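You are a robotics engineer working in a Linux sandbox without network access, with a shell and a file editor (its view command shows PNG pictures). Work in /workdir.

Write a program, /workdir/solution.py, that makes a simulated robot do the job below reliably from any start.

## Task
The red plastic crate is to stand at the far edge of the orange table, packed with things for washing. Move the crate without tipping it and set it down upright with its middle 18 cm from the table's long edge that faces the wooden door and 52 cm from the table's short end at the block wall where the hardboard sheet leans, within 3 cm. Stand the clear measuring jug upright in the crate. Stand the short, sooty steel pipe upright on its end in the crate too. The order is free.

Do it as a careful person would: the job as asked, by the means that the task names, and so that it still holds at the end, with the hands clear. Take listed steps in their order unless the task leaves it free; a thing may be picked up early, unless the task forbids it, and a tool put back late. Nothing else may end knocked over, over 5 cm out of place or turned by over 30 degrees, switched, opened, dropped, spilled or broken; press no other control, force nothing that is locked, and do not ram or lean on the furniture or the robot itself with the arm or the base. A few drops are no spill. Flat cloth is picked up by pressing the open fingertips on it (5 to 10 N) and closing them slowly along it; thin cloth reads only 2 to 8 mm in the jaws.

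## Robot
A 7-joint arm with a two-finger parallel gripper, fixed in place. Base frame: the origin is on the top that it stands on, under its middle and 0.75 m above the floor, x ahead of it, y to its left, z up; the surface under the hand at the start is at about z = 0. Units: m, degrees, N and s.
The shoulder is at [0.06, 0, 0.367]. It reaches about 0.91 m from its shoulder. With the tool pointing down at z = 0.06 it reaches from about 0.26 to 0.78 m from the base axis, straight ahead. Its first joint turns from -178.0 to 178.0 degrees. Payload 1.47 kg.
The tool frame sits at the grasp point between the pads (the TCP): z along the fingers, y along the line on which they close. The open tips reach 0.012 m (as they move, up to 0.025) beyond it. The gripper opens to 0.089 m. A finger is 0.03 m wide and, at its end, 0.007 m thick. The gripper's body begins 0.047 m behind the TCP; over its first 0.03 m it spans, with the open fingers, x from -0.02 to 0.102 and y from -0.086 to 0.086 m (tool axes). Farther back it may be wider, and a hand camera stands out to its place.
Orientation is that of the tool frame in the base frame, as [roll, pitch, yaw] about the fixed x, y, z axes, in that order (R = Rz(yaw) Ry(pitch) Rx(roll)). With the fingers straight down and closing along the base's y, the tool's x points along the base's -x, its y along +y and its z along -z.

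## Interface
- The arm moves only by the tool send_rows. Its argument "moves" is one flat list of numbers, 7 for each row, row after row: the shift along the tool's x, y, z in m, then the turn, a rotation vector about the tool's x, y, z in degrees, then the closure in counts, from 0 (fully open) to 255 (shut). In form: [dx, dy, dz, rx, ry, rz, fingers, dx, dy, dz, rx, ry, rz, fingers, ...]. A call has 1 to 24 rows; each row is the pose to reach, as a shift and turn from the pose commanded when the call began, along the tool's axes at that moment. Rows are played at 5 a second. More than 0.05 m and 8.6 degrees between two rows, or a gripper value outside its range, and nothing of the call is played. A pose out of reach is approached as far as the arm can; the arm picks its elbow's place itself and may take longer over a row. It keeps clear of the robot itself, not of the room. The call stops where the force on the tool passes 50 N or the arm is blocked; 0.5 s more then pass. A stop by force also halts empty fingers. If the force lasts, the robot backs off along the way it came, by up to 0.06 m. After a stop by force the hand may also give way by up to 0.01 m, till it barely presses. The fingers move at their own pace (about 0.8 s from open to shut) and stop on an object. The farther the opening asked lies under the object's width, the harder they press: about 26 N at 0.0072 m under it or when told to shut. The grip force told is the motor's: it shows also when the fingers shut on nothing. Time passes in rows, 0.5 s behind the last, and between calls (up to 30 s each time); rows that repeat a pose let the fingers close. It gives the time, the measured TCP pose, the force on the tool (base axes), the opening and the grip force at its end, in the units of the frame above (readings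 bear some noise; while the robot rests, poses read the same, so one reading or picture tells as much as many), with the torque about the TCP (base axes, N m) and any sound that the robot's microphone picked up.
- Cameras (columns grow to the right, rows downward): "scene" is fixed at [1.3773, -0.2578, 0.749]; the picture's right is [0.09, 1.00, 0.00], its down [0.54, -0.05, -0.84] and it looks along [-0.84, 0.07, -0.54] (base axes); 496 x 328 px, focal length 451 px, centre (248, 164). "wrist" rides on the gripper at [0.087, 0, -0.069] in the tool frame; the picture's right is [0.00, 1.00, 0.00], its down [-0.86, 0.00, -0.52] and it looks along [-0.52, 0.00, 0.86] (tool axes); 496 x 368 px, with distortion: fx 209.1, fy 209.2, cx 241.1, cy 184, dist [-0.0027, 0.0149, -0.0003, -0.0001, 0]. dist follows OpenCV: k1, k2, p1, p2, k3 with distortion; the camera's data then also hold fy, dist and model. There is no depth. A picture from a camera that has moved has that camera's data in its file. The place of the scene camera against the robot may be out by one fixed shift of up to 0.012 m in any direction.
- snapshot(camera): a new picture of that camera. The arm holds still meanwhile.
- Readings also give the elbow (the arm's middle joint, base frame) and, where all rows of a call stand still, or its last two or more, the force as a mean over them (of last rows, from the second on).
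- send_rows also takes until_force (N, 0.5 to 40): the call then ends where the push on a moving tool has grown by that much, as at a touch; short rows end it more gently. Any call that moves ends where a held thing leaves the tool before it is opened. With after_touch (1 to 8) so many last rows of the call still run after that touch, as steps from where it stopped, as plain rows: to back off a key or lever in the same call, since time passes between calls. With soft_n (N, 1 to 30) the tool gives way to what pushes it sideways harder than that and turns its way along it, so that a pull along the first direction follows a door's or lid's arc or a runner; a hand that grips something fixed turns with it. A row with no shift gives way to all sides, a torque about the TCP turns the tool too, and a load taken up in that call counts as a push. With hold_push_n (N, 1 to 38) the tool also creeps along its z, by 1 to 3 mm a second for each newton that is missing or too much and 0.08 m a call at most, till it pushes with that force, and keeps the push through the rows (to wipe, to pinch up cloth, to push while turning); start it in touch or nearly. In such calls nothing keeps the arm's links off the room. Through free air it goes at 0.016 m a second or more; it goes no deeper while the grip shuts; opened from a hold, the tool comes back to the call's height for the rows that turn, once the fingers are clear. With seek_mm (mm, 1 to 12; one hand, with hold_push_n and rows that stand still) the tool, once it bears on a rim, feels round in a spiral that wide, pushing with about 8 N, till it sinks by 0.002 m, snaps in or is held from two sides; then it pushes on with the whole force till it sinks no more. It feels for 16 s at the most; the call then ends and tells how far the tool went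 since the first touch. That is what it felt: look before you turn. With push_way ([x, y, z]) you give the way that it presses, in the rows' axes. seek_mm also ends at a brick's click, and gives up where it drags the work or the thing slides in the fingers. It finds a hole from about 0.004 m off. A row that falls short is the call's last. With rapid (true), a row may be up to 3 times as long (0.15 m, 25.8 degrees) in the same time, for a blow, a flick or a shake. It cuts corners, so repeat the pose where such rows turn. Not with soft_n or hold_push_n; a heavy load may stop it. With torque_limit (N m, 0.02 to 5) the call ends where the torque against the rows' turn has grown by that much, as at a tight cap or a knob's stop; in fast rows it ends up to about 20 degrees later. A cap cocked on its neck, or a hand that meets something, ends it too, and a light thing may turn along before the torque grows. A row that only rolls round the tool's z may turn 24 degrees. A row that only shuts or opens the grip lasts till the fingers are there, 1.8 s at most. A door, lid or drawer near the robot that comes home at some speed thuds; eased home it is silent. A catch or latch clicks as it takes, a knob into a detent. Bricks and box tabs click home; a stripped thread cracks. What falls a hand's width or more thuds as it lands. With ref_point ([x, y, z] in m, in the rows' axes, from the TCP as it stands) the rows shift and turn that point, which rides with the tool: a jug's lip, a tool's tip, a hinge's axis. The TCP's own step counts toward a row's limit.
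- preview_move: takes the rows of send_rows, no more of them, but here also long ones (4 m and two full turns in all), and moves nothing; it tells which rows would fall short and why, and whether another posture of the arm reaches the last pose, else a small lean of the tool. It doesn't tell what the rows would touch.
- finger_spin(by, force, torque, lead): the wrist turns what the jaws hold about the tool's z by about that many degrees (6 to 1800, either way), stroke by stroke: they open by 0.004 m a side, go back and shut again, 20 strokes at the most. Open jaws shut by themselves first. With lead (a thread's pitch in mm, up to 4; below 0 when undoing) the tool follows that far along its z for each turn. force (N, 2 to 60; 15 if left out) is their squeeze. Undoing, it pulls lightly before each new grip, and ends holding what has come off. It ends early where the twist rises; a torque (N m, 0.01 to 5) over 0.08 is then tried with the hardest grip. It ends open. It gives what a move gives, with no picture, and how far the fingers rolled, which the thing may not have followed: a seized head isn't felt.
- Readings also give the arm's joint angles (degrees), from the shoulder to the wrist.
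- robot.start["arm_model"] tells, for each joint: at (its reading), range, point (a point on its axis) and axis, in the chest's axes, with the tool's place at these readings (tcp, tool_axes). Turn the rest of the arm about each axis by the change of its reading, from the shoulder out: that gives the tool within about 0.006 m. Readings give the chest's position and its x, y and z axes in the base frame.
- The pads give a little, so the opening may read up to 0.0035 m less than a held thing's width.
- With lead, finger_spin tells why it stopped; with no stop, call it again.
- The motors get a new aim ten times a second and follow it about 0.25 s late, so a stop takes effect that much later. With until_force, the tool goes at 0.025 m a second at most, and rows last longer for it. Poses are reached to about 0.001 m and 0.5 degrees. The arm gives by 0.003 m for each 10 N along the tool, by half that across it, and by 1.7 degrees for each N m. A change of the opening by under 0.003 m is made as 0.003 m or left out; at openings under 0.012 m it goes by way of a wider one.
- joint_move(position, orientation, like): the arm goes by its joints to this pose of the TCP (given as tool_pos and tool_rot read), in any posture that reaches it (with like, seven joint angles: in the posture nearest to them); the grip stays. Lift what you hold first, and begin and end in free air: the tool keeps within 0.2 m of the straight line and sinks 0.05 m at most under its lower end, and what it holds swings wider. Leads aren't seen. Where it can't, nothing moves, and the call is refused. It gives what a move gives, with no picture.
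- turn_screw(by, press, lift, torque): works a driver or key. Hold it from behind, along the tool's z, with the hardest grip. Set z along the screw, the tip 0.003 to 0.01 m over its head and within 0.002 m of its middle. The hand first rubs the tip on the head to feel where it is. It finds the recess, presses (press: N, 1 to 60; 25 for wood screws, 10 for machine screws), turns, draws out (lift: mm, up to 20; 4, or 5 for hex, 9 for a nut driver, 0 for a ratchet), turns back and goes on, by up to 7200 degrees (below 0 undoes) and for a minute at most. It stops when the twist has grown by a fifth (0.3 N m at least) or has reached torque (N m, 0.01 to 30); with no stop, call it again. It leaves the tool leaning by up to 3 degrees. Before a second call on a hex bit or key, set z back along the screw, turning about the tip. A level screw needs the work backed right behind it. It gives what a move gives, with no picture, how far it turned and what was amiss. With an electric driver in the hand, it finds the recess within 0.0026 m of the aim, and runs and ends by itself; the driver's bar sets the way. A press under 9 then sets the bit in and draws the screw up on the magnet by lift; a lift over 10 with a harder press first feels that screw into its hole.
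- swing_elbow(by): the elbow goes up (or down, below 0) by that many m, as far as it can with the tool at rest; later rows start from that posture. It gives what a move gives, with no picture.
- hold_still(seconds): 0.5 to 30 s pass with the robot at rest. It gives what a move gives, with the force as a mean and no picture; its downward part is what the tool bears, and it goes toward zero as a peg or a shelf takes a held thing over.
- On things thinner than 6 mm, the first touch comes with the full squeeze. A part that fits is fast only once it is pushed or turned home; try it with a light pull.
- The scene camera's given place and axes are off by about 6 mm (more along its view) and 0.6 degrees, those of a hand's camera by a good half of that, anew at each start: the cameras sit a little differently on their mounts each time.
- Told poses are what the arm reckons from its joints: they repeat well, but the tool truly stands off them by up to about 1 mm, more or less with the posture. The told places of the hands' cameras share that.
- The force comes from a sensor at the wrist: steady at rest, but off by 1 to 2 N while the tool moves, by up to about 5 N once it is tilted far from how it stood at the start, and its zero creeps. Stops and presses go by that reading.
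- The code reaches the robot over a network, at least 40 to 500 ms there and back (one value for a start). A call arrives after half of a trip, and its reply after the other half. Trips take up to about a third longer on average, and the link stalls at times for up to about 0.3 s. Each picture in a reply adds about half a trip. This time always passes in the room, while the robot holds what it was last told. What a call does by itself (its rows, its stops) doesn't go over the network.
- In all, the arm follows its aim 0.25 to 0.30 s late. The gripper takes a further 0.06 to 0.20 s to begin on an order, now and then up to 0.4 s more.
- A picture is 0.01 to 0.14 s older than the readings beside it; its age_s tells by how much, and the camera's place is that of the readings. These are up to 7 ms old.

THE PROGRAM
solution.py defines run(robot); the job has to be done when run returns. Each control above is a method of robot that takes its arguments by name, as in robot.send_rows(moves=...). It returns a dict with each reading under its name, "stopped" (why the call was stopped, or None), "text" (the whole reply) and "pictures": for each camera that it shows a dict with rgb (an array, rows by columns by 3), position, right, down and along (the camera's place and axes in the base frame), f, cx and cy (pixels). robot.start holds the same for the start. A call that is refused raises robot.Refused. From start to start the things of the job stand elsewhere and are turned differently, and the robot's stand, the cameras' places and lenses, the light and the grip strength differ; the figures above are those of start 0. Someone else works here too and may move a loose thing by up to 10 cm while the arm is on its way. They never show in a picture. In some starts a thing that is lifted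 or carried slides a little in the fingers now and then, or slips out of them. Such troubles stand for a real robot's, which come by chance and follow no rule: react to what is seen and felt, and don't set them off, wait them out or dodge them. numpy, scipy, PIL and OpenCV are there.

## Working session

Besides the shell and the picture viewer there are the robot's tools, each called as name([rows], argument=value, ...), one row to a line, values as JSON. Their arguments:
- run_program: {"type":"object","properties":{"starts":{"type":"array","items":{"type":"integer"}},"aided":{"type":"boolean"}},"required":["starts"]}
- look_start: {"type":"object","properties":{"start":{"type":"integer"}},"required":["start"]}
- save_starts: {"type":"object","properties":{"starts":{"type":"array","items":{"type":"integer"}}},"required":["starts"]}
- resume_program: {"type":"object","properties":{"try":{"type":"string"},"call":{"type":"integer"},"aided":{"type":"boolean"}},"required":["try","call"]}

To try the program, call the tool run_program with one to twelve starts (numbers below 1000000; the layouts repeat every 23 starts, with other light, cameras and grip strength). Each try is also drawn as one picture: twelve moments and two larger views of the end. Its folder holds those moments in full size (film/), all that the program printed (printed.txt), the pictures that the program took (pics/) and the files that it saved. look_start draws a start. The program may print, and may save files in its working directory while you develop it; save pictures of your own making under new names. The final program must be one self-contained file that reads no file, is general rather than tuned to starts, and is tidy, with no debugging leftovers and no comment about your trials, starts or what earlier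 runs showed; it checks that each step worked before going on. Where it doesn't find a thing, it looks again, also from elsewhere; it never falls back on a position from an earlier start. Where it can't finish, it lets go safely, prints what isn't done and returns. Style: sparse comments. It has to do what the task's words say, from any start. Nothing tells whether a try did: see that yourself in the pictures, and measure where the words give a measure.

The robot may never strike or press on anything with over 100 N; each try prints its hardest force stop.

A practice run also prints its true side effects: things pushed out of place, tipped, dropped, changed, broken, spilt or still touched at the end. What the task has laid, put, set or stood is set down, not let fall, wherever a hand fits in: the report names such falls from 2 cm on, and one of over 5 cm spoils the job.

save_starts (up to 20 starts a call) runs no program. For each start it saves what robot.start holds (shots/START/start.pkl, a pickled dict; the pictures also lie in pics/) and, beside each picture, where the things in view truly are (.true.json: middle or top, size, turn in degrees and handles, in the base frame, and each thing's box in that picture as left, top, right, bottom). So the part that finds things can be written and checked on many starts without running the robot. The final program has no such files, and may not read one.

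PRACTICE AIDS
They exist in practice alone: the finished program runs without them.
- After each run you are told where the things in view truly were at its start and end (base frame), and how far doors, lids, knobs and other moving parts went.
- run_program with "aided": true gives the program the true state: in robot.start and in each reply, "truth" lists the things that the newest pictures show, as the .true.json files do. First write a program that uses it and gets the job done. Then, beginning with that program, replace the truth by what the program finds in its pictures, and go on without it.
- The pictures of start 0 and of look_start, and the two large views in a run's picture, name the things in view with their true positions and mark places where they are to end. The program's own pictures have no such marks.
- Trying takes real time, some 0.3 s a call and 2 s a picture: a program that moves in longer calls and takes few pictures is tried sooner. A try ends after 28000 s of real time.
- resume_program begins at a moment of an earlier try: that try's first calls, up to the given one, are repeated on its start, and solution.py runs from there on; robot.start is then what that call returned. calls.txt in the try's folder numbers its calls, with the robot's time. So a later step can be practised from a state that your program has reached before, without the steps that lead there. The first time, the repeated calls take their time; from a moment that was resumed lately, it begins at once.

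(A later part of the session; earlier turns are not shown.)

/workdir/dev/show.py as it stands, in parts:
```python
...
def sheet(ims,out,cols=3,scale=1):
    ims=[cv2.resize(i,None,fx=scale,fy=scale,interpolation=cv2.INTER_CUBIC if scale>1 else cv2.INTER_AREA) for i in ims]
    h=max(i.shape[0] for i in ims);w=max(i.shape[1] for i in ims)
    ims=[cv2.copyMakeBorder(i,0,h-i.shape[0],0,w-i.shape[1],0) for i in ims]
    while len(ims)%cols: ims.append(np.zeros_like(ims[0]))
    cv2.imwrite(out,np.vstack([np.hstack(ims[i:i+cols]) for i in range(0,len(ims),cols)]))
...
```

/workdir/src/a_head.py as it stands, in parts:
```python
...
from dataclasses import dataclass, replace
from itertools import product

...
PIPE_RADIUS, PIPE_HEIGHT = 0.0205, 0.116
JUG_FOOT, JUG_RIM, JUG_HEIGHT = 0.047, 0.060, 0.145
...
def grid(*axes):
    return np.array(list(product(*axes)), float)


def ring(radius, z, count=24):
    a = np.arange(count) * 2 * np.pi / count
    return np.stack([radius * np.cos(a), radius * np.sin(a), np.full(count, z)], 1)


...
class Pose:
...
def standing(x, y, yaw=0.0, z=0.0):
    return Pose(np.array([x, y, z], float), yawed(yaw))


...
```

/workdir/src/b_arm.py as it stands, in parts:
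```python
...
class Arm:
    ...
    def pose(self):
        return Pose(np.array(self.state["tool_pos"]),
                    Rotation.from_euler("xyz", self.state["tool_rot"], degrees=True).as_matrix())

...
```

run_program(starts=[2,8,10,13,16,17,19,27], aided=true)

```text
start 2: the program ran to its end; ended at 192 s after 123 calls; force stops 0; side effects: none; picture: runs/011_start2/film.png
truly, at the start (base frame, m): plastic crate middle [0.477, -0.049, 0.085], turned 90.0 degrees; bare back strip top [0.33, 0.0, 0.0], turned 0.0 degrees; measuring jug middle [0.711, -0.471, 0.073], turned 178.0 degrees; crate top [0.477, -0.049, 0.012], turned 90.0 degrees; steel pipe mould middle [0.067, -0.244, 0.058], turned -156.0 degrees; charcoal lump middle [0.217, -0.427, 0.004], turned 0.0 degrees; starch lump middle [0.369, -0.466, 0.004], turned 150.0 degrees; pink spatula middle [0.246, -0.575, 0.003], turned 98.0 degrees; starch lump middle [0.372, -0.565, 0.003], turned 100.0 degrees; charcoal lump middle [0.308, -0.589, 0.003], turned 0.0 degrees
truly, at the end (base frame, m): plastic crate middle [0.663, -0.037, 0.085], turned 91.0 degrees; bare back strip top [0.33, 0.0, 0.0], turned 0.0 degrees; measuring jug middle [0.683, -0.116, 0.085], turned -152.0 degrees; crate top [0.663, -0.037, 0.012], turned 91.0 degrees; steel pipe mould middle [0.588, 0.03, 0.07], turned -64.0 degrees

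start 8: the program ran to its end; ended at 189 s after 112 calls; force stops 0; side effects: none; picture: runs/011_start8/film.png
truly, at the start (base frame, m): plastic crate middle [0.648, -0.095, 0.085], turned -45.0 degrees; bare back strip top [0.545, -0.304, 0.0], turned -135.0 degrees; measuring jug middle [0.107, -0.205, 0.073], turned -156.0 degrees; crate top [0.648, -0.095, 0.012], turned -45.0 degrees; steel pipe mould middle [0.359, -0.029, 0.058], turned 42.0 degrees; charcoal lump middle [0.323, 0.078, 0.004], turned -135.0 degrees
truly, at the end (base frame, m): plastic crate middle [0.282, -0.505, 0.085], turned -45.0 degrees; bare back strip top [0.545, -0.304, 0.0], turned -135.0 degrees; measuring jug middle [0.335, -0.534, 0.085], turned 172.0 degrees; crate top [0.282, -0.505, 0.012], turned -45.0 degrees; steel pipe mould middle [0.204, -0.427, 0.07], turned -3.0 degrees
Trying again: the hand met something on its way to the jug

start 10: the program ran to its end; ended at 201 s after 132 calls; force stops 0; side effects: none; picture: runs/011_start10/film.png
truly, at the start (base frame, m): plastic crate middle [0.386, -0.107, 0.085], turned 90.0 degrees; bare back strip top [0.43, 0.0, 0.0], turned 0.0 degrees; measuring jug middle [0.728, -0.448, 0.073], turned 70.0 degrees; crate top [0.386, -0.107, 0.012], turned 90.0 degrees; steel pipe mould middle [0.586, -0.372, 0.058], turned 160.0 degrees
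truly, at the end (base frame, m): plastic crate middle [0.766, -0.037, 0.085], turned 90.0 degrees; bare back strip top [0.43, 0.0, 0.0], turned 0.0 degrees; measuring jug middle [0.759, 0.044, 0.085], turned 139.0 degrees; crate top [0.766, -0.037, 0.012], turned 90.0 degrees; steel pipe mould middle [0.741, -0.108, 0.07], turned -174.0 degrees
Trying again: the jug has moved

start 13: the program ran to its end; ended at 151 s after 97 calls; force stops 0; side effects: none; picture: runs/011_start13/film.png
truly, at the start (base frame, m): plastic crate middle [0.302, -0.365, 0.085], turned 45.0 degrees; bare back strip top [0.304, -0.304, 0.0], turned -45.0 degrees; measuring jug middle [0.176, -0.758, 0.073], turned -119.0 degrees; crate top [0.302, -0.365, 0.012], turned 45.0 degrees; steel pipe mould middle [0.12, -0.537, 0.058], turned 119.0 degrees
truly, at the end (base frame, m): plastic crate middle [0.511, -0.567, 0.085], turned 45.0 degrees; bare back strip top [0.304, -0.304, 0.0], turned -45.0 degrees; measuring jug middle [0.465, -0.627, 0.085], turned -91.0 degrees; crate top [0.511, -0.567, 0.012], turned 45.0 degrees; steel pipe mould middle [0.525, -0.483, 0.07], turned 151.0 degrees

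start 16: the program ran to its end; ended at 163 s after 98 calls; force stops 0; side effects: none; picture: runs/011_start16/film.png
truly, at the start (base frame, m): plastic crate middle [0.491, 0.314, 0.085], turned 0.0 degrees; bare back strip top [0.6, 0.17, 0.0], turned -90.0 degrees; measuring jug middle [0.24, -0.16, 0.073], turned -108.0 degrees; crate top [0.491, 0.314, 0.012], turned 0.0 degrees; steel pipe mould middle [0.292, -0.005, 0.058], turned -20.0 degrees; low brown carton middle [0.517, -0.525, 0.048], turned -90.0 degrees
truly, at the end (base frame, m): plastic crate middle [0.56, -0.159, 0.085], turned 0.0 degrees; bare back strip top [0.6, 0.17, 0.0], turned -90.0 degrees; measuring jug middle [0.623, -0.144, 0.085], turned -120.0 degrees; crate top [0.56, -0.159, 0.012], turned 0.0 degrees; steel pipe mould middle [0.491, -0.209, 0.07], turned -44.0 degrees

start 17: the program ran to its end; ended at 143 s after 98 calls; force stops 0; side effects: none; picture: runs/011_start17/film.png
truly, at the start (base frame, m): plastic crate middle [0.318, -0.356, 0.085], turned 45.0 degrees; bare back strip top [0.304, -0.304, 0.0], turned -45.0 degrees; measuring jug middle [0.205, -0.777, 0.073], turned -84.0 degrees; crate top [0.318, -0.356, 0.012], turned 45.0 degrees; steel pipe mould middle [0.132, -0.64, 0.058], turned 51.0 degrees; charcoal lump middle [-0.078, -0.526, 0.004], turned -45.0 degrees; starch lump middle [0.002, -0.661, 0.004], turned 105.0 degrees
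truly, at the end (base frame, m): plastic crate middle [0.512, -0.566, 0.085], turned 45.0 degrees; bare back strip top [0.304, -0.304, 0.0], turned -45.0 degrees; measuring jug middle [0.472, -0.634, 0.085], turned -67.0 degrees; crate top [0.512, -0.566, 0.012], turned 45.0 degrees; steel pipe mould middle [0.543, -0.498, 0.07], turned 169.0 degrees

start 19: the program ran to its end; ended at 203 s after 103 calls; force stops 0; side effects: none; picture: runs/011_start19/film.png
truly, at the start (base frame, m): plastic crate middle [0.556, 0.351, 0.085], turned 0.0 degrees; bare back strip top [0.6, 0.17, 0.0], turned -90.0 degrees; measuring jug middle [0.193, -0.344, 0.073], turned 96.0 degrees; crate top [0.556, 0.351, 0.012], turned 0.0 degrees; steel pipe mould middle [0.214, 0.187, 0.058], turned -144.0 degrees
truly, at the end (base frame, m): plastic crate middle [0.56, -0.159, 0.085], turned 0.0 degrees; bare back strip top [0.6, 0.17, 0.0], turned -90.0 degrees; measuring jug middle [0.618, -0.127, 0.085], turned 158.0 degrees; crate top [0.56, -0.159, 0.012], turned 0.0 degrees; steel pipe mould middle [0.451, -0.158, 0.07], turned 168.0 degrees

start 27: the program ran to its end; ended at 181 s after 99 calls; force stops 0; side effects: none; picture: runs/011_start27/film.png
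truly, at the start (base frame, m): plastic crate middle [0.533, -0.064, 0.085], turned 90.0 degrees; bare back strip top [0.43, 0.0, 0.0], turned 0.0 degrees; measuring jug middle [0.686, -0.479, 0.073], turned 80.0 degrees; crate top [0.533, -0.064, 0.012], turned 90.0 degrees; steel pipe mould middle [0.422, -0.536, 0.058], turned -88.0 degrees; starch lump middle [0.469, -0.466, 0.004], turned 150.0 degrees; starch lump middle [0.472, -0.565, 0.003], turned 100.0 degrees; pink spatula middle [0.346, -0.575, 0.003], turned 98.0 degrees
truly, at the end (base frame, m): plastic crate middle [0.763, -0.04, 0.085], turned 90.0 degrees; bare back strip top [0.43, 0.0, 0.0], turned 0.0 degrees; measuring jug middle [0.792, -0.095, 0.085], turned 90.0 degrees; crate top [0.763, -0.04, 0.012], turned 90.0 degrees; steel pipe mould middle [0.713, 0.03, 0.07], turned -30.0 degrees
```

```bash
cd /workdir; grep -n "jug" runs/011_start8/trace.txt | sed -n 3,30p | cut -c1-220; echo; grep -n "|jug" runs/011_start10/trace.txt | head -5 | cut -c1-220; grep -B4 -m2 "|jug" runs/011_start10/trace.txt | tail -5 | cut -c1-200; grep -c REFUSED runs/011*/trace.txt; grep -h REFUSED runs/011*/trace.txt | head
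```

```text
22:22 snaps look_at<locate:jug #10
75:75 joint travel<look_at<locate:jug t130 [0.1744, -0.1828, 0.3645] F[0.3, -0.6, -0.1] o0.0633
76:76 snaps look_at<locate:jug #25
77:77 joint travel<pack:jug t132 [0.1195, -0.294, 0.2897] F[0.2, 0.2, -0.2] o0.0633
78:78 send_ set_opening<reach:jug<pack:jug t134 [0.1204, -0.2939, 0.2899] F[0.2, 0.0, -0.2] o0.0492
79:79 snaps reach:jug<pack:jug #26
80:80 send_ move<reach:jug<pack:jug t136 [0.1138, -0.2628, 0.2057] F[0.0, -0.3, 0.4] o0.0492
81:81 snaps reach:jug<pack:jug #27
82:82 send_ reach:jug<pack:jug t139 [0.1135, -0.2601, 0.1694] F[0.7, 0.2, 1.9] o0.0492 STOP stopped in row 8: the force on the tool changed by as much as was aske |jug ([0.037, -0.255, 0.073], -158.0, 0, 0.0)
83:83 send_ reach:jug<pack:jug t140 [0.1137, -0.2614, 0.2058] F[0.1, -0.4, -0.2] o0.0492 |jug ([0.037, -0.255, 0.073], -159.0, 0, 0.0)
87:87 joint travel<look_at<locate:jug t148 [0.1741, -0.1829, 0.3648] F[0.0, -0.4, 0.2] o0.0492
88:88 snaps look_at<locate:jug #29
89:89 joint travel<pack:jug t150 [0.0564, -0.3137, 0.2901] F[0.3, -0.4, 0.2] o0.0492
90:90 send_ set_opening<reach:jug<pack:jug t152 [0.0569, -0.3136, 0.2903] F[0.4, -0.2, 0.1] o0.0492
91:91 snaps reach:jug<pack:jug #30
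92:92 send_ move<reach:jug<pack:jug t154 [0.0573, -0.3126, 0.205] F[-0.1, -0.7, -0.1] o0.0492
93:93 snaps reach:jug<pack:jug #31
94:94 send_ reach:jug<pack:jug t158 [0.0564, -0.3061, 0.1314] F[-0.2, -0.2, 0.2] o0.0492
95:95 snaps reach:jug<pack:jug #32
96:96 send_ set_opening<pack:jug t160 [0.0564, -0.3065, 0.1314] F[-0.1, -0.5, 0.1] o0.0055 |jug ([0.036, -0.255, 0.073], -157.0, 1, -0.001)
97:97 send_ pack:jug t162 [0.0566, -0.3061, 0.1612] F[0.0, -0.4, -1.5] o0.0055 |jug ([0.036, -0.255, 0.103], -157.0, 1, 0.029)
98:98 hold_ force<pack:jug t163 [0.0565, -0.3061, 0.1616] F[0.1, -0.6, -1.8] o0.0055
99:99 snaps pack:jug #33
100:100 send_ pack:jug t168 [0.3268, -0.5896, 0.3357] F[-0.3, 0.2, -1.6] o0.0055 |jug ([0.333, -0.535, 0.278], 174.0, 1, 0.204)
101:101 hold_ force<pack:jug t170 [0.3269, -0.5895, 0.3354] F[0.0, -0.2, -1.8] o0.0055 |jug ([0.333, -0.535, 0.277], 174.0, 1, 0.204)
102:102 snaps pack:jug #34
103:103 send_ pack:jug t172 [0.3275, -0.5889, 0.1743] F[-0.1, -0.3, -0.9] o0.0055 |jug ([0.334, -0.534, 0.116], 174.0, 1, 0.042)
104:104 send_ pack:jug t177 [0.3266, -0.5891, 0.1433] F[0.2, 0.1, 0.4] o0.0055 STOP stopped in row 19: the force on the tool changed by as much as was ask |jug ([0.334, -0.535, 0.085], 173.0, 1, 0.011)

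1:1 joint travel<survey t5 [-0.165, -0.3903, 0.5991] F[0.4, 0.4, -0.6] o0.0889 |crate ([0.386, -0.107, 0.085], 90.0, 0, 0.0) |jug ([0.728, -0.448, 0.073], 70.0, 0, 0.0) |pipe ([0.586, -0.372, 0.058], 160.0, 0, 0.0)
102:102 send_ move<reach:jug<pack:jug t157 [0.6617, -0.4307, 0.2035] F[0.6, 0.2, -0.6] o0.0486 |jug ([0.779, -0.423, 0.073], 68.0, 0, 0.0)
116:116 send_ set_opening<pack:jug t177 [0.717, -0.4444, 0.1343] F[0.5, 0.2, -0.4] o0.0066 |jug ([0.78, -0.427, 0.074], 65.0, 2, -0.001)
117:117 send_ pack:jug t178 [0.7175, -0.4442, 0.1647] F[0.0, 0.1, -1.9] o0.0066 |jug ([0.78, -0.427, 0.105], 65.0, 2, 0.029)
118:118 hold_ force<pack:jug t179 [0.7177, -0.4448, 0.1659] F[0.3, 0.0, -2.0] o0.0066 |jug ([0.78, -0.427, 0.106], 65.0, 2, 0.03)
98 snaps look_at<locate:jug #30
99 joint travel<pack:jug t154 [0.6399, -0.4147, 0.2907] F[0.2, 0.1, -0.4] o0.0626
100 send_ set_opening<reach:jug<pack:jug t156 [0.64, -0.4146, 0.2908] F[0.2, 0.1, -0.5] o0.0486
101 snaps reach:jug<pack:jug #31
102 send_ move<reach:jug<pack:jug t157 [0.6617, -0.4307, 0.2035] F[0.6, 0.2, -0.6] o0.0486 |jug ([0.779, -0.423, 0.073], 68.0, 0, 0.0)
runs/011_start10/trace.txt:0
runs/011_start13/trace.txt:0
runs/011_start16/trace.txt:0
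runs/011_start17/trace.txt:0
runs/011_start19/trace.txt:2
runs/011_start2/trace.txt:0
runs/011_start27/trace.txt:0
runs/011_start8/trace.txt:1
74 joint_move travel<look_at<locate:jug REFUSED it found no way there; nothing moved
76 joint_move travel<look_at<locate:jug REFUSED it found no way there; nothing moved
13 joint_move travel<look_at<survey REFUSED it found no way there; nothing moved
```

```bash
cd /workdir; cat > dev/t.py <<'E'
import sys,glob,pickle,numpy as np,cv2
sys.path.insert(0,'dev'); from show import sheet
ims=[]
for r,i in [('010_start11',3),('011_start2',3),('011_start19',3),('011_start27',2)]:
    L=pickle.load(open(f'runs/{r}/log.pkl','rb')); im=L[i]['pic']['rgb'].astype(np.float32)
    s=cv2.GaussianBlur(im,(0,0),0.7); R,G,B=s.transpose(2,0,1)
    g=lambda x,a,b:cv2.cvtColor(np.clip((x-a)/(b-a)*255,0,255).astype(np.uint8),cv2.COLOR_GRAY2BGR)
    ims+=[im[:,:,::-1].astype(np.uint8),g((G-B)/(R+10),-0.1,0.3),g(B/(R+10),0,0.6)]
sheet(ims,'dev/v.png',3,0.9)
for f in sorted(glob.glob('runs/01[01]*/log.pkl')):
    L=pickle.load(open(f,'rb')); out=[]
    for i in (2,3,4,11):
        im=L[i]['pic']['rgb'].reshape(-1,3).astype(float); m=(im[:,0]>2*im[:,1])&(im[:,1]-im[:,2]>0.12*im[:,0])&(im[:,0]>60)
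        out.append(np.median(im[m],0).astype(int).tolist())
    m=(im[:,0]>1.7*im[:,1])&(im[:,1]-im[:,2]<0.06*im[:,0])&(im[:,0]>60)
    print(f[5:16],out,np.median(im[m],0),L[1]['pic']['f'],L[1]['pic']['cx'],L[1]['pic']['dist'])
E
timeout 100 python3 dev/t.py
```

```text
010_start11 [[220, 76, 39], [213, 73, 37], [207, 71, 34], [201, 69, 34]] [127.  52.  55.] 209.1 241.1 [-0.0027  0.0149 -0.0003 -0.0001  0.    ]
010_start7/ [[215, 79, 41], [205, 75, 37], [232, 85, 45], [209, 75, 37]] [126.  56.  56.] 209.1 241.1 [-0.0027  0.0149 -0.0003 -0.0001  0.    ]
011_start10 [[201, 69, 34], [230, 81, 42], [231, 81, 42], [238, 84, 41]] [136.  58.  58.] 209.1 241.1 [-0.0027  0.0149 -0.0003 -0.0001  0.    ]
011_start13 [[226, 85, 43], [219, 81, 42], [209, 77, 36], [215, 81, 43]] [134.  56.  59.] 209.1 241.1 [-0.0027  0.0149 -0.0003 -0.0001  0.    ]
011_start16 [[153, 53, 27], [180, 63, 30], [180, 62, 31], [169, 56, 26]] [105.  45.  46.] 209.1 241.1 [-0.0027  0.0149 -0.0003 -0.0001  0.    ]
011_start17 [[221, 81, 41], [221, 80, 38], [243, 91, 44], [215, 81, 41]] [139.  61.  61.] 209.1 241.1 [-0.0027  0.0149 -0.0003 -0.0001  0.    ]
011_start19 [[175, 63, 33], [182, 65, 32], [201, 72, 38], [174, 60, 29]] [103.  45.  46.] 209.1 241.1 [-0.0027  0.0149 -0.0003 -0.0001  0.    ]
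011_start2/ [[180, 61, 31], [206, 72, 38], [177, 61, 31], [182, 62, 32]] [114.  50.  54.] 209.1 241.1 [-0.0027  0.0149 -0.0003 -0.0001  0.    ]
011_start27 [[195, 68, 33], [192, 67, 32], [209, 74, 36], [207, 74, 36]] [123.  52.  54.] 209.1 241.1 [-0.0027  0.0149 -0.0003 -0.0001  0.    ]
011_start8/ [[232, 84, 42], [230, 83, 45], [231, 82, 44], [229, 81, 43]] [144.  62.  63.] 209.1 241.1 [-0.0027  0.0149 -0.0003 -0.0001  0.    ]
```

View /workdir/dev/v.png

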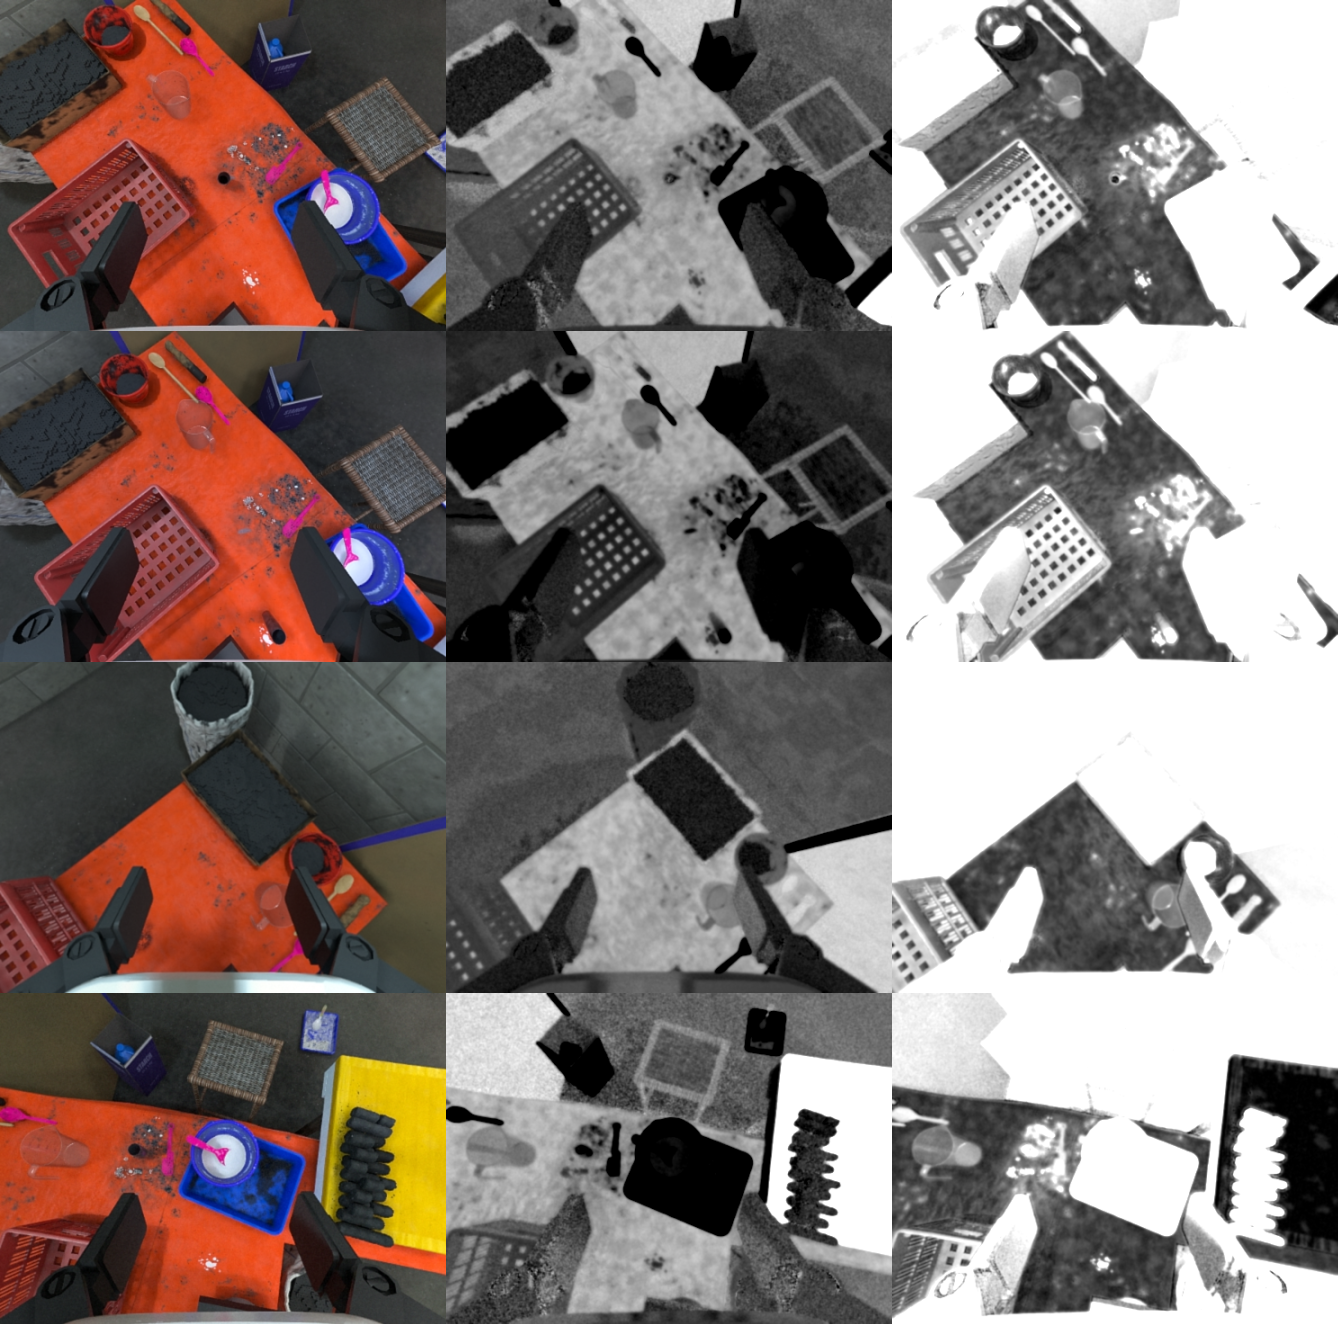

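```bash
cd /workdir; cat > src/c_view.py <<'E'
def camera_pose(picture):
    axes = np.array([picture["right"], picture["down"], picture["along"]], float).T
    return Pose(np.array(picture["position"], float), Rotation.from_matrix(axes).as_matrix())


class View:
    """A wrist picture with its colour cues; the hand's own pixels count as unseen."""

    def __init__(self, picture, tool, opening):
        self.told = self.pose = camera_pose(picture)
        self.focal = np.array([picture["f"], picture.get("fy", picture["f"])])
        self.centre = np.array([picture["cx"], picture["cy"]]) - 0.5
        self.dist = np.array(picture.get("dist", np.zeros(5)), float)
        self.rgb = cv2.GaussianBlur(np.asarray(picture["rgb"], np.float32), (0, 0), 0.6)
        self.seen = np.ones(self.rgb.shape[:2], np.uint8)
        self.seen[int(0.94 * len(self.seen)):] = 0
        half = opening / 2
        for side in (-1, 1):
            pad = grid([-0.018, 0.018], [half - 0.003, half + 0.013], [-0.03, 0.028 - 0.15 * opening])
            links = np.vstack([grid([-0.02, 0.02], [half, half + 0.024], [-0.012 - 0.15 * opening]),
                               grid([-0.02, 0.02], [half - 0.012, half + 0.055], [-0.06])])
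            for part in (pad, links):
                corners = self.project(tool(part * [1, side, 1]))[0]
                cv2.fillConvexPoly(self.seen, cv2.convexHull(corners.astype(np.int32)), 0)

    def project(self, points):
        local = self.pose.local(points)
        ahead = local[..., 2] > 0.005
        xy = local[..., :2] / np.maximum(local[..., 2:], 0.005)
        r2 = np.minimum((xy ** 2).sum(-1, keepdims=True), 2.6)
        k1, k2, p1, p2, k3 = self.dist
        xy = xy * (1 + r2 * (k1 + r2 * (k2 + r2 * k3)) + 2 * xy @ [[p2], [p1]]) + r2 * [p2, p1]
        return xy * self.focal + self.centre, ahead

    def rays(self, pixels):
        K = np.array([[self.focal[0], 0, self.centre[0]], [0, self.focal[1], self.centre[1]], [0, 0, 1]])
        xy = cv2.undistortPoints(np.reshape(pixels, (-1, 1, 2)).astype(float), K, self.dist)[:, 0]
        return np.c_[xy, np.ones(len(xy))] @ self.pose.R.T

    def on_plane(self, pixels, z):
        rays = self.rays(pixels)
        return self.pose.p + rays * (z - self.pose.p[2]) / np.minimum(rays[:, 2:], -1e-3)

    def read(self, image, pixels):
        """Values at these pixels, NaN where they are unseen."""
        at = np.moveaxis(pixels, -1, 0)[::-1]
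        values = map_coordinates(image, at, order=1)
        return np.where(map_coordinates(self.seen, at, order=0) > 0, values, np.nan)

    def sample(self, image, points):
        pixels, ahead = self.project(points)
        return np.where(ahead, self.read(image, pixels), np.nan)


E
cat > dev/lib.py <<'E'
import sys,glob,pickle,time,os,warnings
sys.path.insert(0,'/workdir/dev'); from show import sheet
exec(''.join(open(f'/workdir/src/{n}.py').read() for n in ['a_head','b_arm','c_view','c_find','d_plan'] if os.path.exists(f'/workdir/src/{n}.py')))
np.set_printoptions(suppress=True,linewidth=200,precision=3)
NAMES=dict(crate='plastic crate',jug='measuring jug',pipe='steel pipe mould')
def load(f):
    L=pickle.load(open(f,'rb')); T={}
    for d in L:
        for t in d.get('truth') or []: T.setdefault(t['name'],t)
    cur={k:T.get(n) for k,n in NAMES.items()}
    for d in L:
        d['vis']=set()
        for t in d.get('truth') or []:
            for k,n in NAMES.items():
                if t['name']==n: cur[k]=t; d['vis'].add(k)
        d['T']=dict(cur)
        if 'p' in d and d['tag']!='start' and d.get('cam','wrist')=='wrist':
            d['v']=View(d['pic'],Pose(d['p'],d['R']),d.get('opening',0.089))
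    st=T.get('bare back strip')
    return L,(standing(*st['top'][:2],st['yaw']) if st else None)
def tpose(d,k):
    t=d['T'][k]; return standing(*t['centre'][:2],t['yaw'],max(t['foot_top_z'][0],0))@standing(-0.0145*(k=='jug'),0)
def bgr(d): return d['pic']['rgb'][:,:,::-1].copy()
def draw(im,v,pts,col=(0,255,0),sc=1,closed=True):
    uv=(v.project(pts)[0]+0.5)*sc-0.5
    cv2.polylines(im,[(uv*16).astype(np.int32)],closed,col,1,cv2.LINE_AA,4)
E
cat > dev/t.py <<'E'
exec(open('dev/lib.py').read())
ims=[]
for r in ['010_start11','011_start19']:
    L,T=load(f'runs/{r}/log.pkl')
    xs=np.arange(-0.9,1.0,0.0025); ys=np.arange(0.3,-0.85,-0.0025)
    P=T(np.stack([*np.meshgrid(xs,ys),np.zeros((len(ys),len(xs)))],-1))
    S=np.array([[d['v'].sample(d['v'].rgb[...,c],P) for c in (2,1,0)] for d in L[1:9]])
    m=np.nan_to_num(np.nanmedian(S,0)).transpose(1,2,0).astype(np.uint8).copy()
    for x in np.arange(-0.8,0.9,0.1):
        for y in np.arange(-0.8,0.3,0.1): cv2.circle(m,(int((x+0.9)/0.0025),int((0.3-y)/0.0025)),1,(0,255,255),-1)
    cv2.line(m,(0,64),(760,64),(0,255,0));cv2.line(m,(700,0),(700,500),(0,255,0))
    ims.append(m)
L,T=load(f'runs/010_start11/log.pkl')
for i in (26,28,20,32):
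    d=L[i];v=d['v']; im=cv2.resize(bgr(d),None,fx=1.5,fy=1.5,interpolation=cv2.INTER_CUBIC)
    for c in cv2.findContours(cv2.resize(v.seen,None,fx=1.5,fy=1.5),1,1)[0]: cv2.polylines(im,[c],True,(255,255,0))
    j=tpose(d,'jug');p=tpose(d,'pipe');c=tpose(d,'crate')
    for pts in [j(ring(JUG_RIM,JUG_HEIGHT,48)),j(ring(JUG_FOOT,0,48)),p(ring(PIPE_RADIUS,PIPE_HEIGHT)),p(ring(PIPE_RADIUS,0)),j([[0.06,-0.012,0.13],[0.1,-0.012,0.13],[0.1,0.012,0.13],[0.06,0.012,0.13]])]: draw(im,v,pts,sc=1.5)
    ims.append(im[60:520])
sheet(ims,'dev/v.png',2)
E
timeout 100 python3 dev/t.py 2>&1 | grep -v -i warn
```

```text
  m=np.nan_to_num(np.nanmedian(S,0)).transpose(1,2,0).astype(np.uint8).copy()
```

View /workdir/dev/v.png

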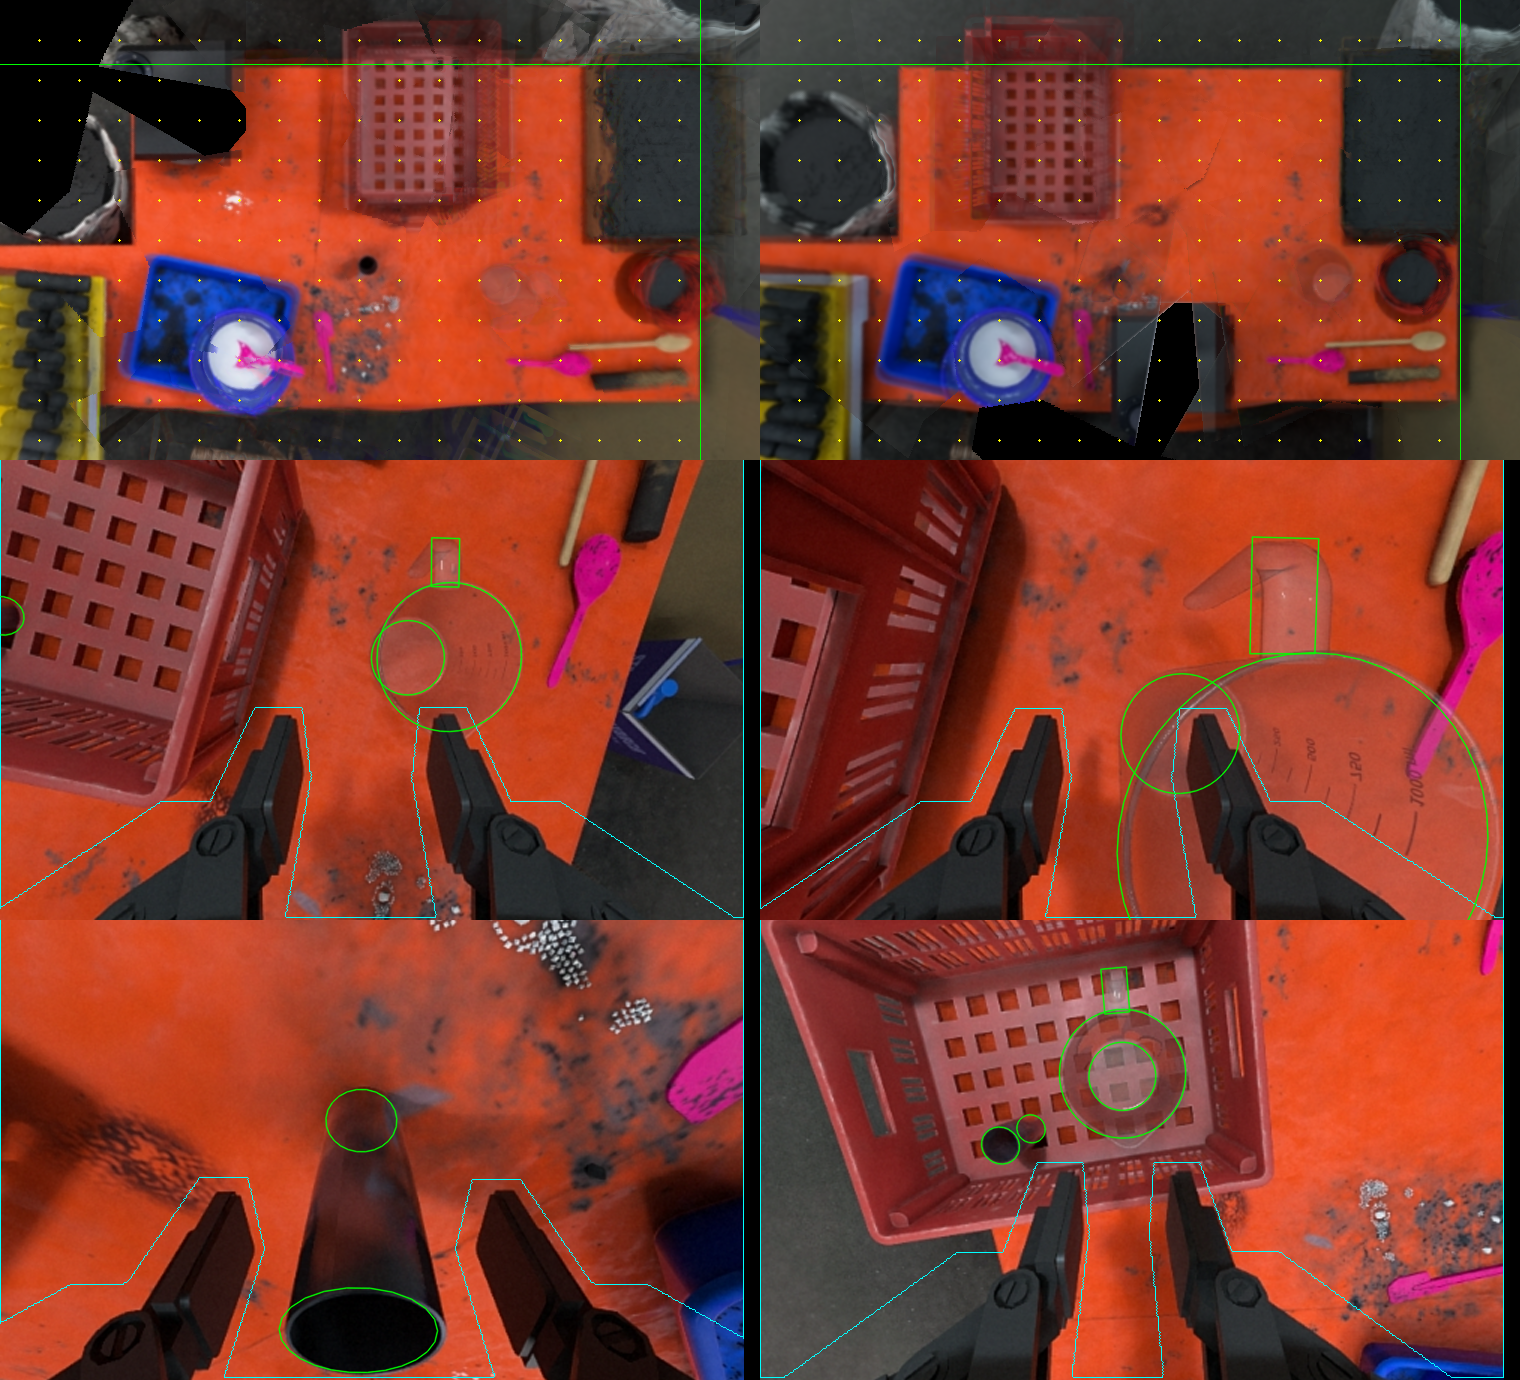

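```bash
cd /workdir; cat > src/c_find.py <<'E'
def ramp(x, low, high):
    return np.clip((x - low) / (high - low), 0, 1)


def plane(centre, reach, cell, z):
    steps = np.arange(-round(reach / cell), round(reach / cell) + 1) * cell
    x, y = np.meshgrid(centre[0] + steps, centre[1] + steps)
    return np.stack([x, y, np.full_like(x, z)], -1)


def mean(values, axis=None, least=1):
    """Mean of what is not NaN; fewer than `least` values count for less."""
    return np.nansum(values, axis) / np.maximum(np.isfinite(values).sum(axis), least)


def mount_error(x):
    return Pose(x[:3], Rotation.from_rotvec(x[3:]).as_matrix())


def calibrate(views):
    """The camera's offset on its mount that makes the marks on the table agree between views."""
    cells = plane(np.mean([view.told.p for view in views], 0), 1.0, 0.003, 0.0)
    maps = []
    for view in views:
        marks = np.nan_to_num(view.sample(view.haze, cells), nan=0.17)
        near = np.linalg.norm(cells - view.pose.p, axis=-1) < 1.6 * view.pose.p[2]
        clear = np.nan_to_num(view.sample(1 - view.crate, cells), nan=-20.0)
        table = np.nan_to_num(view.sample(view.table, cells))
        usable = near & (cv2.blur(table, (21, 21)) > 0.8) & (cv2.blur(clear, (25, 25)) > 0.9)
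        maps.append(((255 * ramp(cv2.GaussianBlur(marks, (0, 0), 1), 0.1, 0.6)).astype(np.uint8), usable))
    matches = []
    for (a, (first, usable)), (b, (second, also)) in combinations(zip(views, maps), 2):
        corners = cv2.goodFeaturesToTrack(first, 40, 0.03, 8, mask=(usable & also).astype(np.uint8))
        if corners is not None:
            moved, found, _ = cv2.calcOpticalFlowPyrLK(first, second, corners, None, winSize=(15, 15), maxLevel=1)
            ends = [np.c_[0.003 * c[found.ravel() > 0, 0], np.zeros(found.sum())] + cells[0, 0] for c in (corners, moved)]
            matches.append([(view.told, view.pose.local(points)) for view, points in zip((a, b), ends)])

    def on_table(camera, rays):
        rays = rays @ camera.R.T
        return camera.p[:2] - rays[:, :2] * camera.p[2] / rays[:, 2:]

    def misfit(x):
        error = mount_error(x)
        gaps = [on_table(a @ error, u) - on_table(b @ error, v) for (a, u), (b, v) in matches]
        return np.concatenate([gap.ravel() / 0.0015 for gap in gaps] + [x / np.repeat([0.004, 0.007], 3)])

    rough = least_squares(misfit, np.zeros(6), loss="soft_l1", x_scale=0.005).x
    return mount_error(least_squares(misfit, rough, loss="cauchy", x_scale=0.005).x)


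E
sed -i 's/from itertools import product/from itertools import combinations, product/' src/a_head.py
python3 - <<'E'
s=open('src/c_view.py').read()
s=s.replace("""        self.seen = np.ones""","""        red, green, blue = np.moveaxis(self.rgb, -1, 0)
        self.haze, self.warmth = blue / (red + 8), (green - blue) / (red + 8)
        reddish = ramp(1 - green / (red + 1), 0.25, 0.35) * ramp(red, 20, 35)
        self.table = ramp(1 - green / (red + 1), 0.4, 0.5) * ramp(red, 25, 45) * ramp(self.warmth, 0.06, 0.12)
        self.crate = reddish * ramp(self.warmth, 0.12, 0.06) * ramp(self.warmth, -0.2, -0.12)
        self.seen = np.ones""")
open('src/c_view.py','w').write(s)
E
cat > dev/t.py <<'E'
exec(open('dev/lib.py').read())
for f in sorted(glob.glob('runs/01[01]*/log.pkl')):
    L,T=load(f); t=time.time()
    e=calibrate([d['v'] for d in L[1:12]]); e2=calibrate([d['v'] for d in L[1:] if d['tag'][:3] in('top','end','sur','hig')][-12:])
    print(f[5:16],*[(1000*x.p,Rotation.from_matrix(x.R).as_rotvec(degrees=True).round(2)) for x in (e,e2)],f'{time.time()-t:.1f}')
    if f[5:16] in('010_start11','011_start19'):
      for d in L[1:]:
        v=d['v']; v.pose=v.told@e
        if d['tag'] in('top jug','near jug','high jug'):
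            j=tpose(d,'jug'); rs=np.arange(0.052,0.069,0.0015)
            P=np.array([j(ring(r,JUG_HEIGHT,72)) for r in rs])
            print('  ',d['tag'],'B',np.nanmedian(v.sample(v.rgb[...,2],P),1).astype(int),'h',(100*np.nanmedian(v.sample(v.haze,P),1)).astype(int))
        if d['tag'] in('top pipe','near pipe','high pipe'):
            j=tpose(d,'pipe'); rs=np.arange(0.0,0.03,0.002)
            P=np.array([j(ring(r,PIPE_HEIGHT,72)) for r in rs])
            print('  ',d['tag'],'R',np.nanmedian(v.sample(v.rgb[...,0],P),1).astype(int),'B',np.nanmedian(v.sample(v.rgb[...,2],P),1).astype(int))
E
timeout 500 python3 dev/t.py
```

```text
010_start11 (array([-1.446,  1.132,  2.599]), array([-0.13,  0.12,  0.33])) (array([-0.319,  0.277,  2.693]), array([-0.2 ,  0.06,  0.41])) 5.3
   top pipe R [  4   4   4   3   4   4   8  23  38  59 122 163 173 178 183] B [ 3  2  2  1  1  1  3 15 26 37 57 60 53 51 52]
   top jug B [47 46 46 55 66 63 55 50 47 45 44 44] h [25 26 27 30 32 32 27 22 21 20 19 19]
   top pipe R [  4   3   2   2   2   3   6  19  35  55 113 153 164 168 171] B [ 3  2  1  0  0  0  2 13 24 34 52 54 50 48 48]
   high pipe R [ 20  20  19  20  21  22  22  22  24  42 100 182 202 200 200] B [ 3  2  2  3  5  8  9 14 19 32 55 56 43 41 39]
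   near pipe R [ 10  10  11  10  11  11  11  12  14  17 103 211 223 222 221] B [ 3  4  4  4  5  7 11 13 16 20 55 49 43 42 42]
   top pipe R [ 16  16  16  15  15  17  21  32  42  56 104 125 129 135 131] B [ 7  7  6  5  5  4  6 13 24 46 73 72 73 61 70]
   top jug B [47 46 47 54 64 62 57 51 47 44 43 43] h [25 26 27 30 32 31 28 23 21 20 19 19]
   high jug B [50 50 51 59 61 54 43 35 32 32 31 31] h [27 27 28 32 34 31 22 18 16 16 16 16]
   near jug B [57 58 58 63 73 65 42 34 35 37 37 38] h [28 28 28 33 36 34 20 16 17 17 17 18]
   top jug B [56 58 60 71 80 91 91 90 92 93 95 95] h [45 46 49 53 58 60 58 57 56 57 57 57]
010_start7/ (array([ 3.884, -1.583,  0.443]), array([ 0.29, -0.05, -0.71])) (array([4.007, 0.169, 1.243]), array([ 0.41, -0.06, -0.58])) 4.3
011_start10 (array([-3.356,  1.727, -1.559]), array([-0.12, -0.26,  0.1 ])) (array([-1.333,  2.408, -1.715]), array([-0.1 , -0.31,  0.09])) 4.3
011_start13 (array([ 3.531, -2.607,  4.589]), array([ 0.2 ,  0.23, -0.08])) (array([ 3.891, -1.211,  3.998]), array([ 0.36,  0.15, -0.12])) 4.1
011_start16 (array([-4.608, -0.668, -8.247]), array([-0.15,  0.09, -0.09])) (array([-4.116,  0.367, -8.658]), array([-0.08,  0.07, -0.09])) 4.3
011_start17 (array([-0.746,  1.505, -4.969]), array([0.24, 0.12, 0.1 ])) (array([ 0.88 ,  2.349, -5.621]), array([ 0.29, -0.02,  0.07])) 4.1
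011_start19 (array([-1.2  , -4.103, -7.566]), array([-0.29, -0.02, -0.33])) (array([-0.418, -3.68 , -7.234]), array([-0.28, -0.01, -0.27])) 4.0
   top pipe R [  2   2   2   2   2   3   9  23  35  51  83 108 118 119 120] B [ 1  1  0  0  0  0  1  9 18 29 42 46 42 40 41]
   top jug B [35 37 41 49 55 54 50 42 40 37 35 33] h [25 26 29 33 36 32 28 23 21 20 19 18]
   top pipe R [  2   2   2   2   2   4  12  28  39  57  89 115 126 128 129] B [ 0  0  0  0  0  0  1  9 18 31 45 49 46 45 45]
   high pipe R [ 11  11  11  10  10  10  12  13  17  40  78 104 108 104 105] B [18 17 17 16 17 17 19 23 26 35 50 49 47 47 46]
   near pipe R [19 17 16 14 13 12 13 14 16 24 65 88 90 92 90] B [29 27 24 21 21 22 24 26 30 37 50 41 37 37 38]
   top pipe R [  3   3   4   7  12  14  21  40  49  61  93 113 121 122 118] B [ 0  0  0  1  4  4  7 17 24 46 70 79 76 68 68]
   top jug B [36 37 40 48 56 56 49 42 39 37 36 34] h [26 27 29 33 35 34 28 23 21 20 19 19]
   high jug B [42 43 44 50 59 55 41 35 32 31 31 31] h [27 27 29 33 38 35 27 22 20 18 18 17]
   near jug B [39 39 39 44 62 56 37 30 28 28 27 27] h [28 29 29 33 42 39 23 19 17 16 15 18]
   top jug B [46 46 54 60 68 69 65 66 67 68 70 72] h [33 35 40 47 55 57 56 57 56 56 57 58]
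011_start2/ (array([-1.35 ,  7.809,  7.958]), array([ 0.1 ,  0.47, -0.37])) (array([-1.843,  7.883,  8.931]), array([ 0.07,  0.52, -0.28])) 4.1
011_start27 (array([-1.533,  2.084,  2.198]), array([-0.06,  0.15,  0.54])) (array([0.02 , 1.514, 1.212]), array([-0.15,  0.01,  0.56])) 4.0
011_start8/ (array([ 1.133, -4.61 , -3.2  ]), array([-0.33,  0.  ,  0.03])) (array([ 0.422, -3.318, -2.917]), array([-0.27,  0.06,  0.1 ])) 4.3
```

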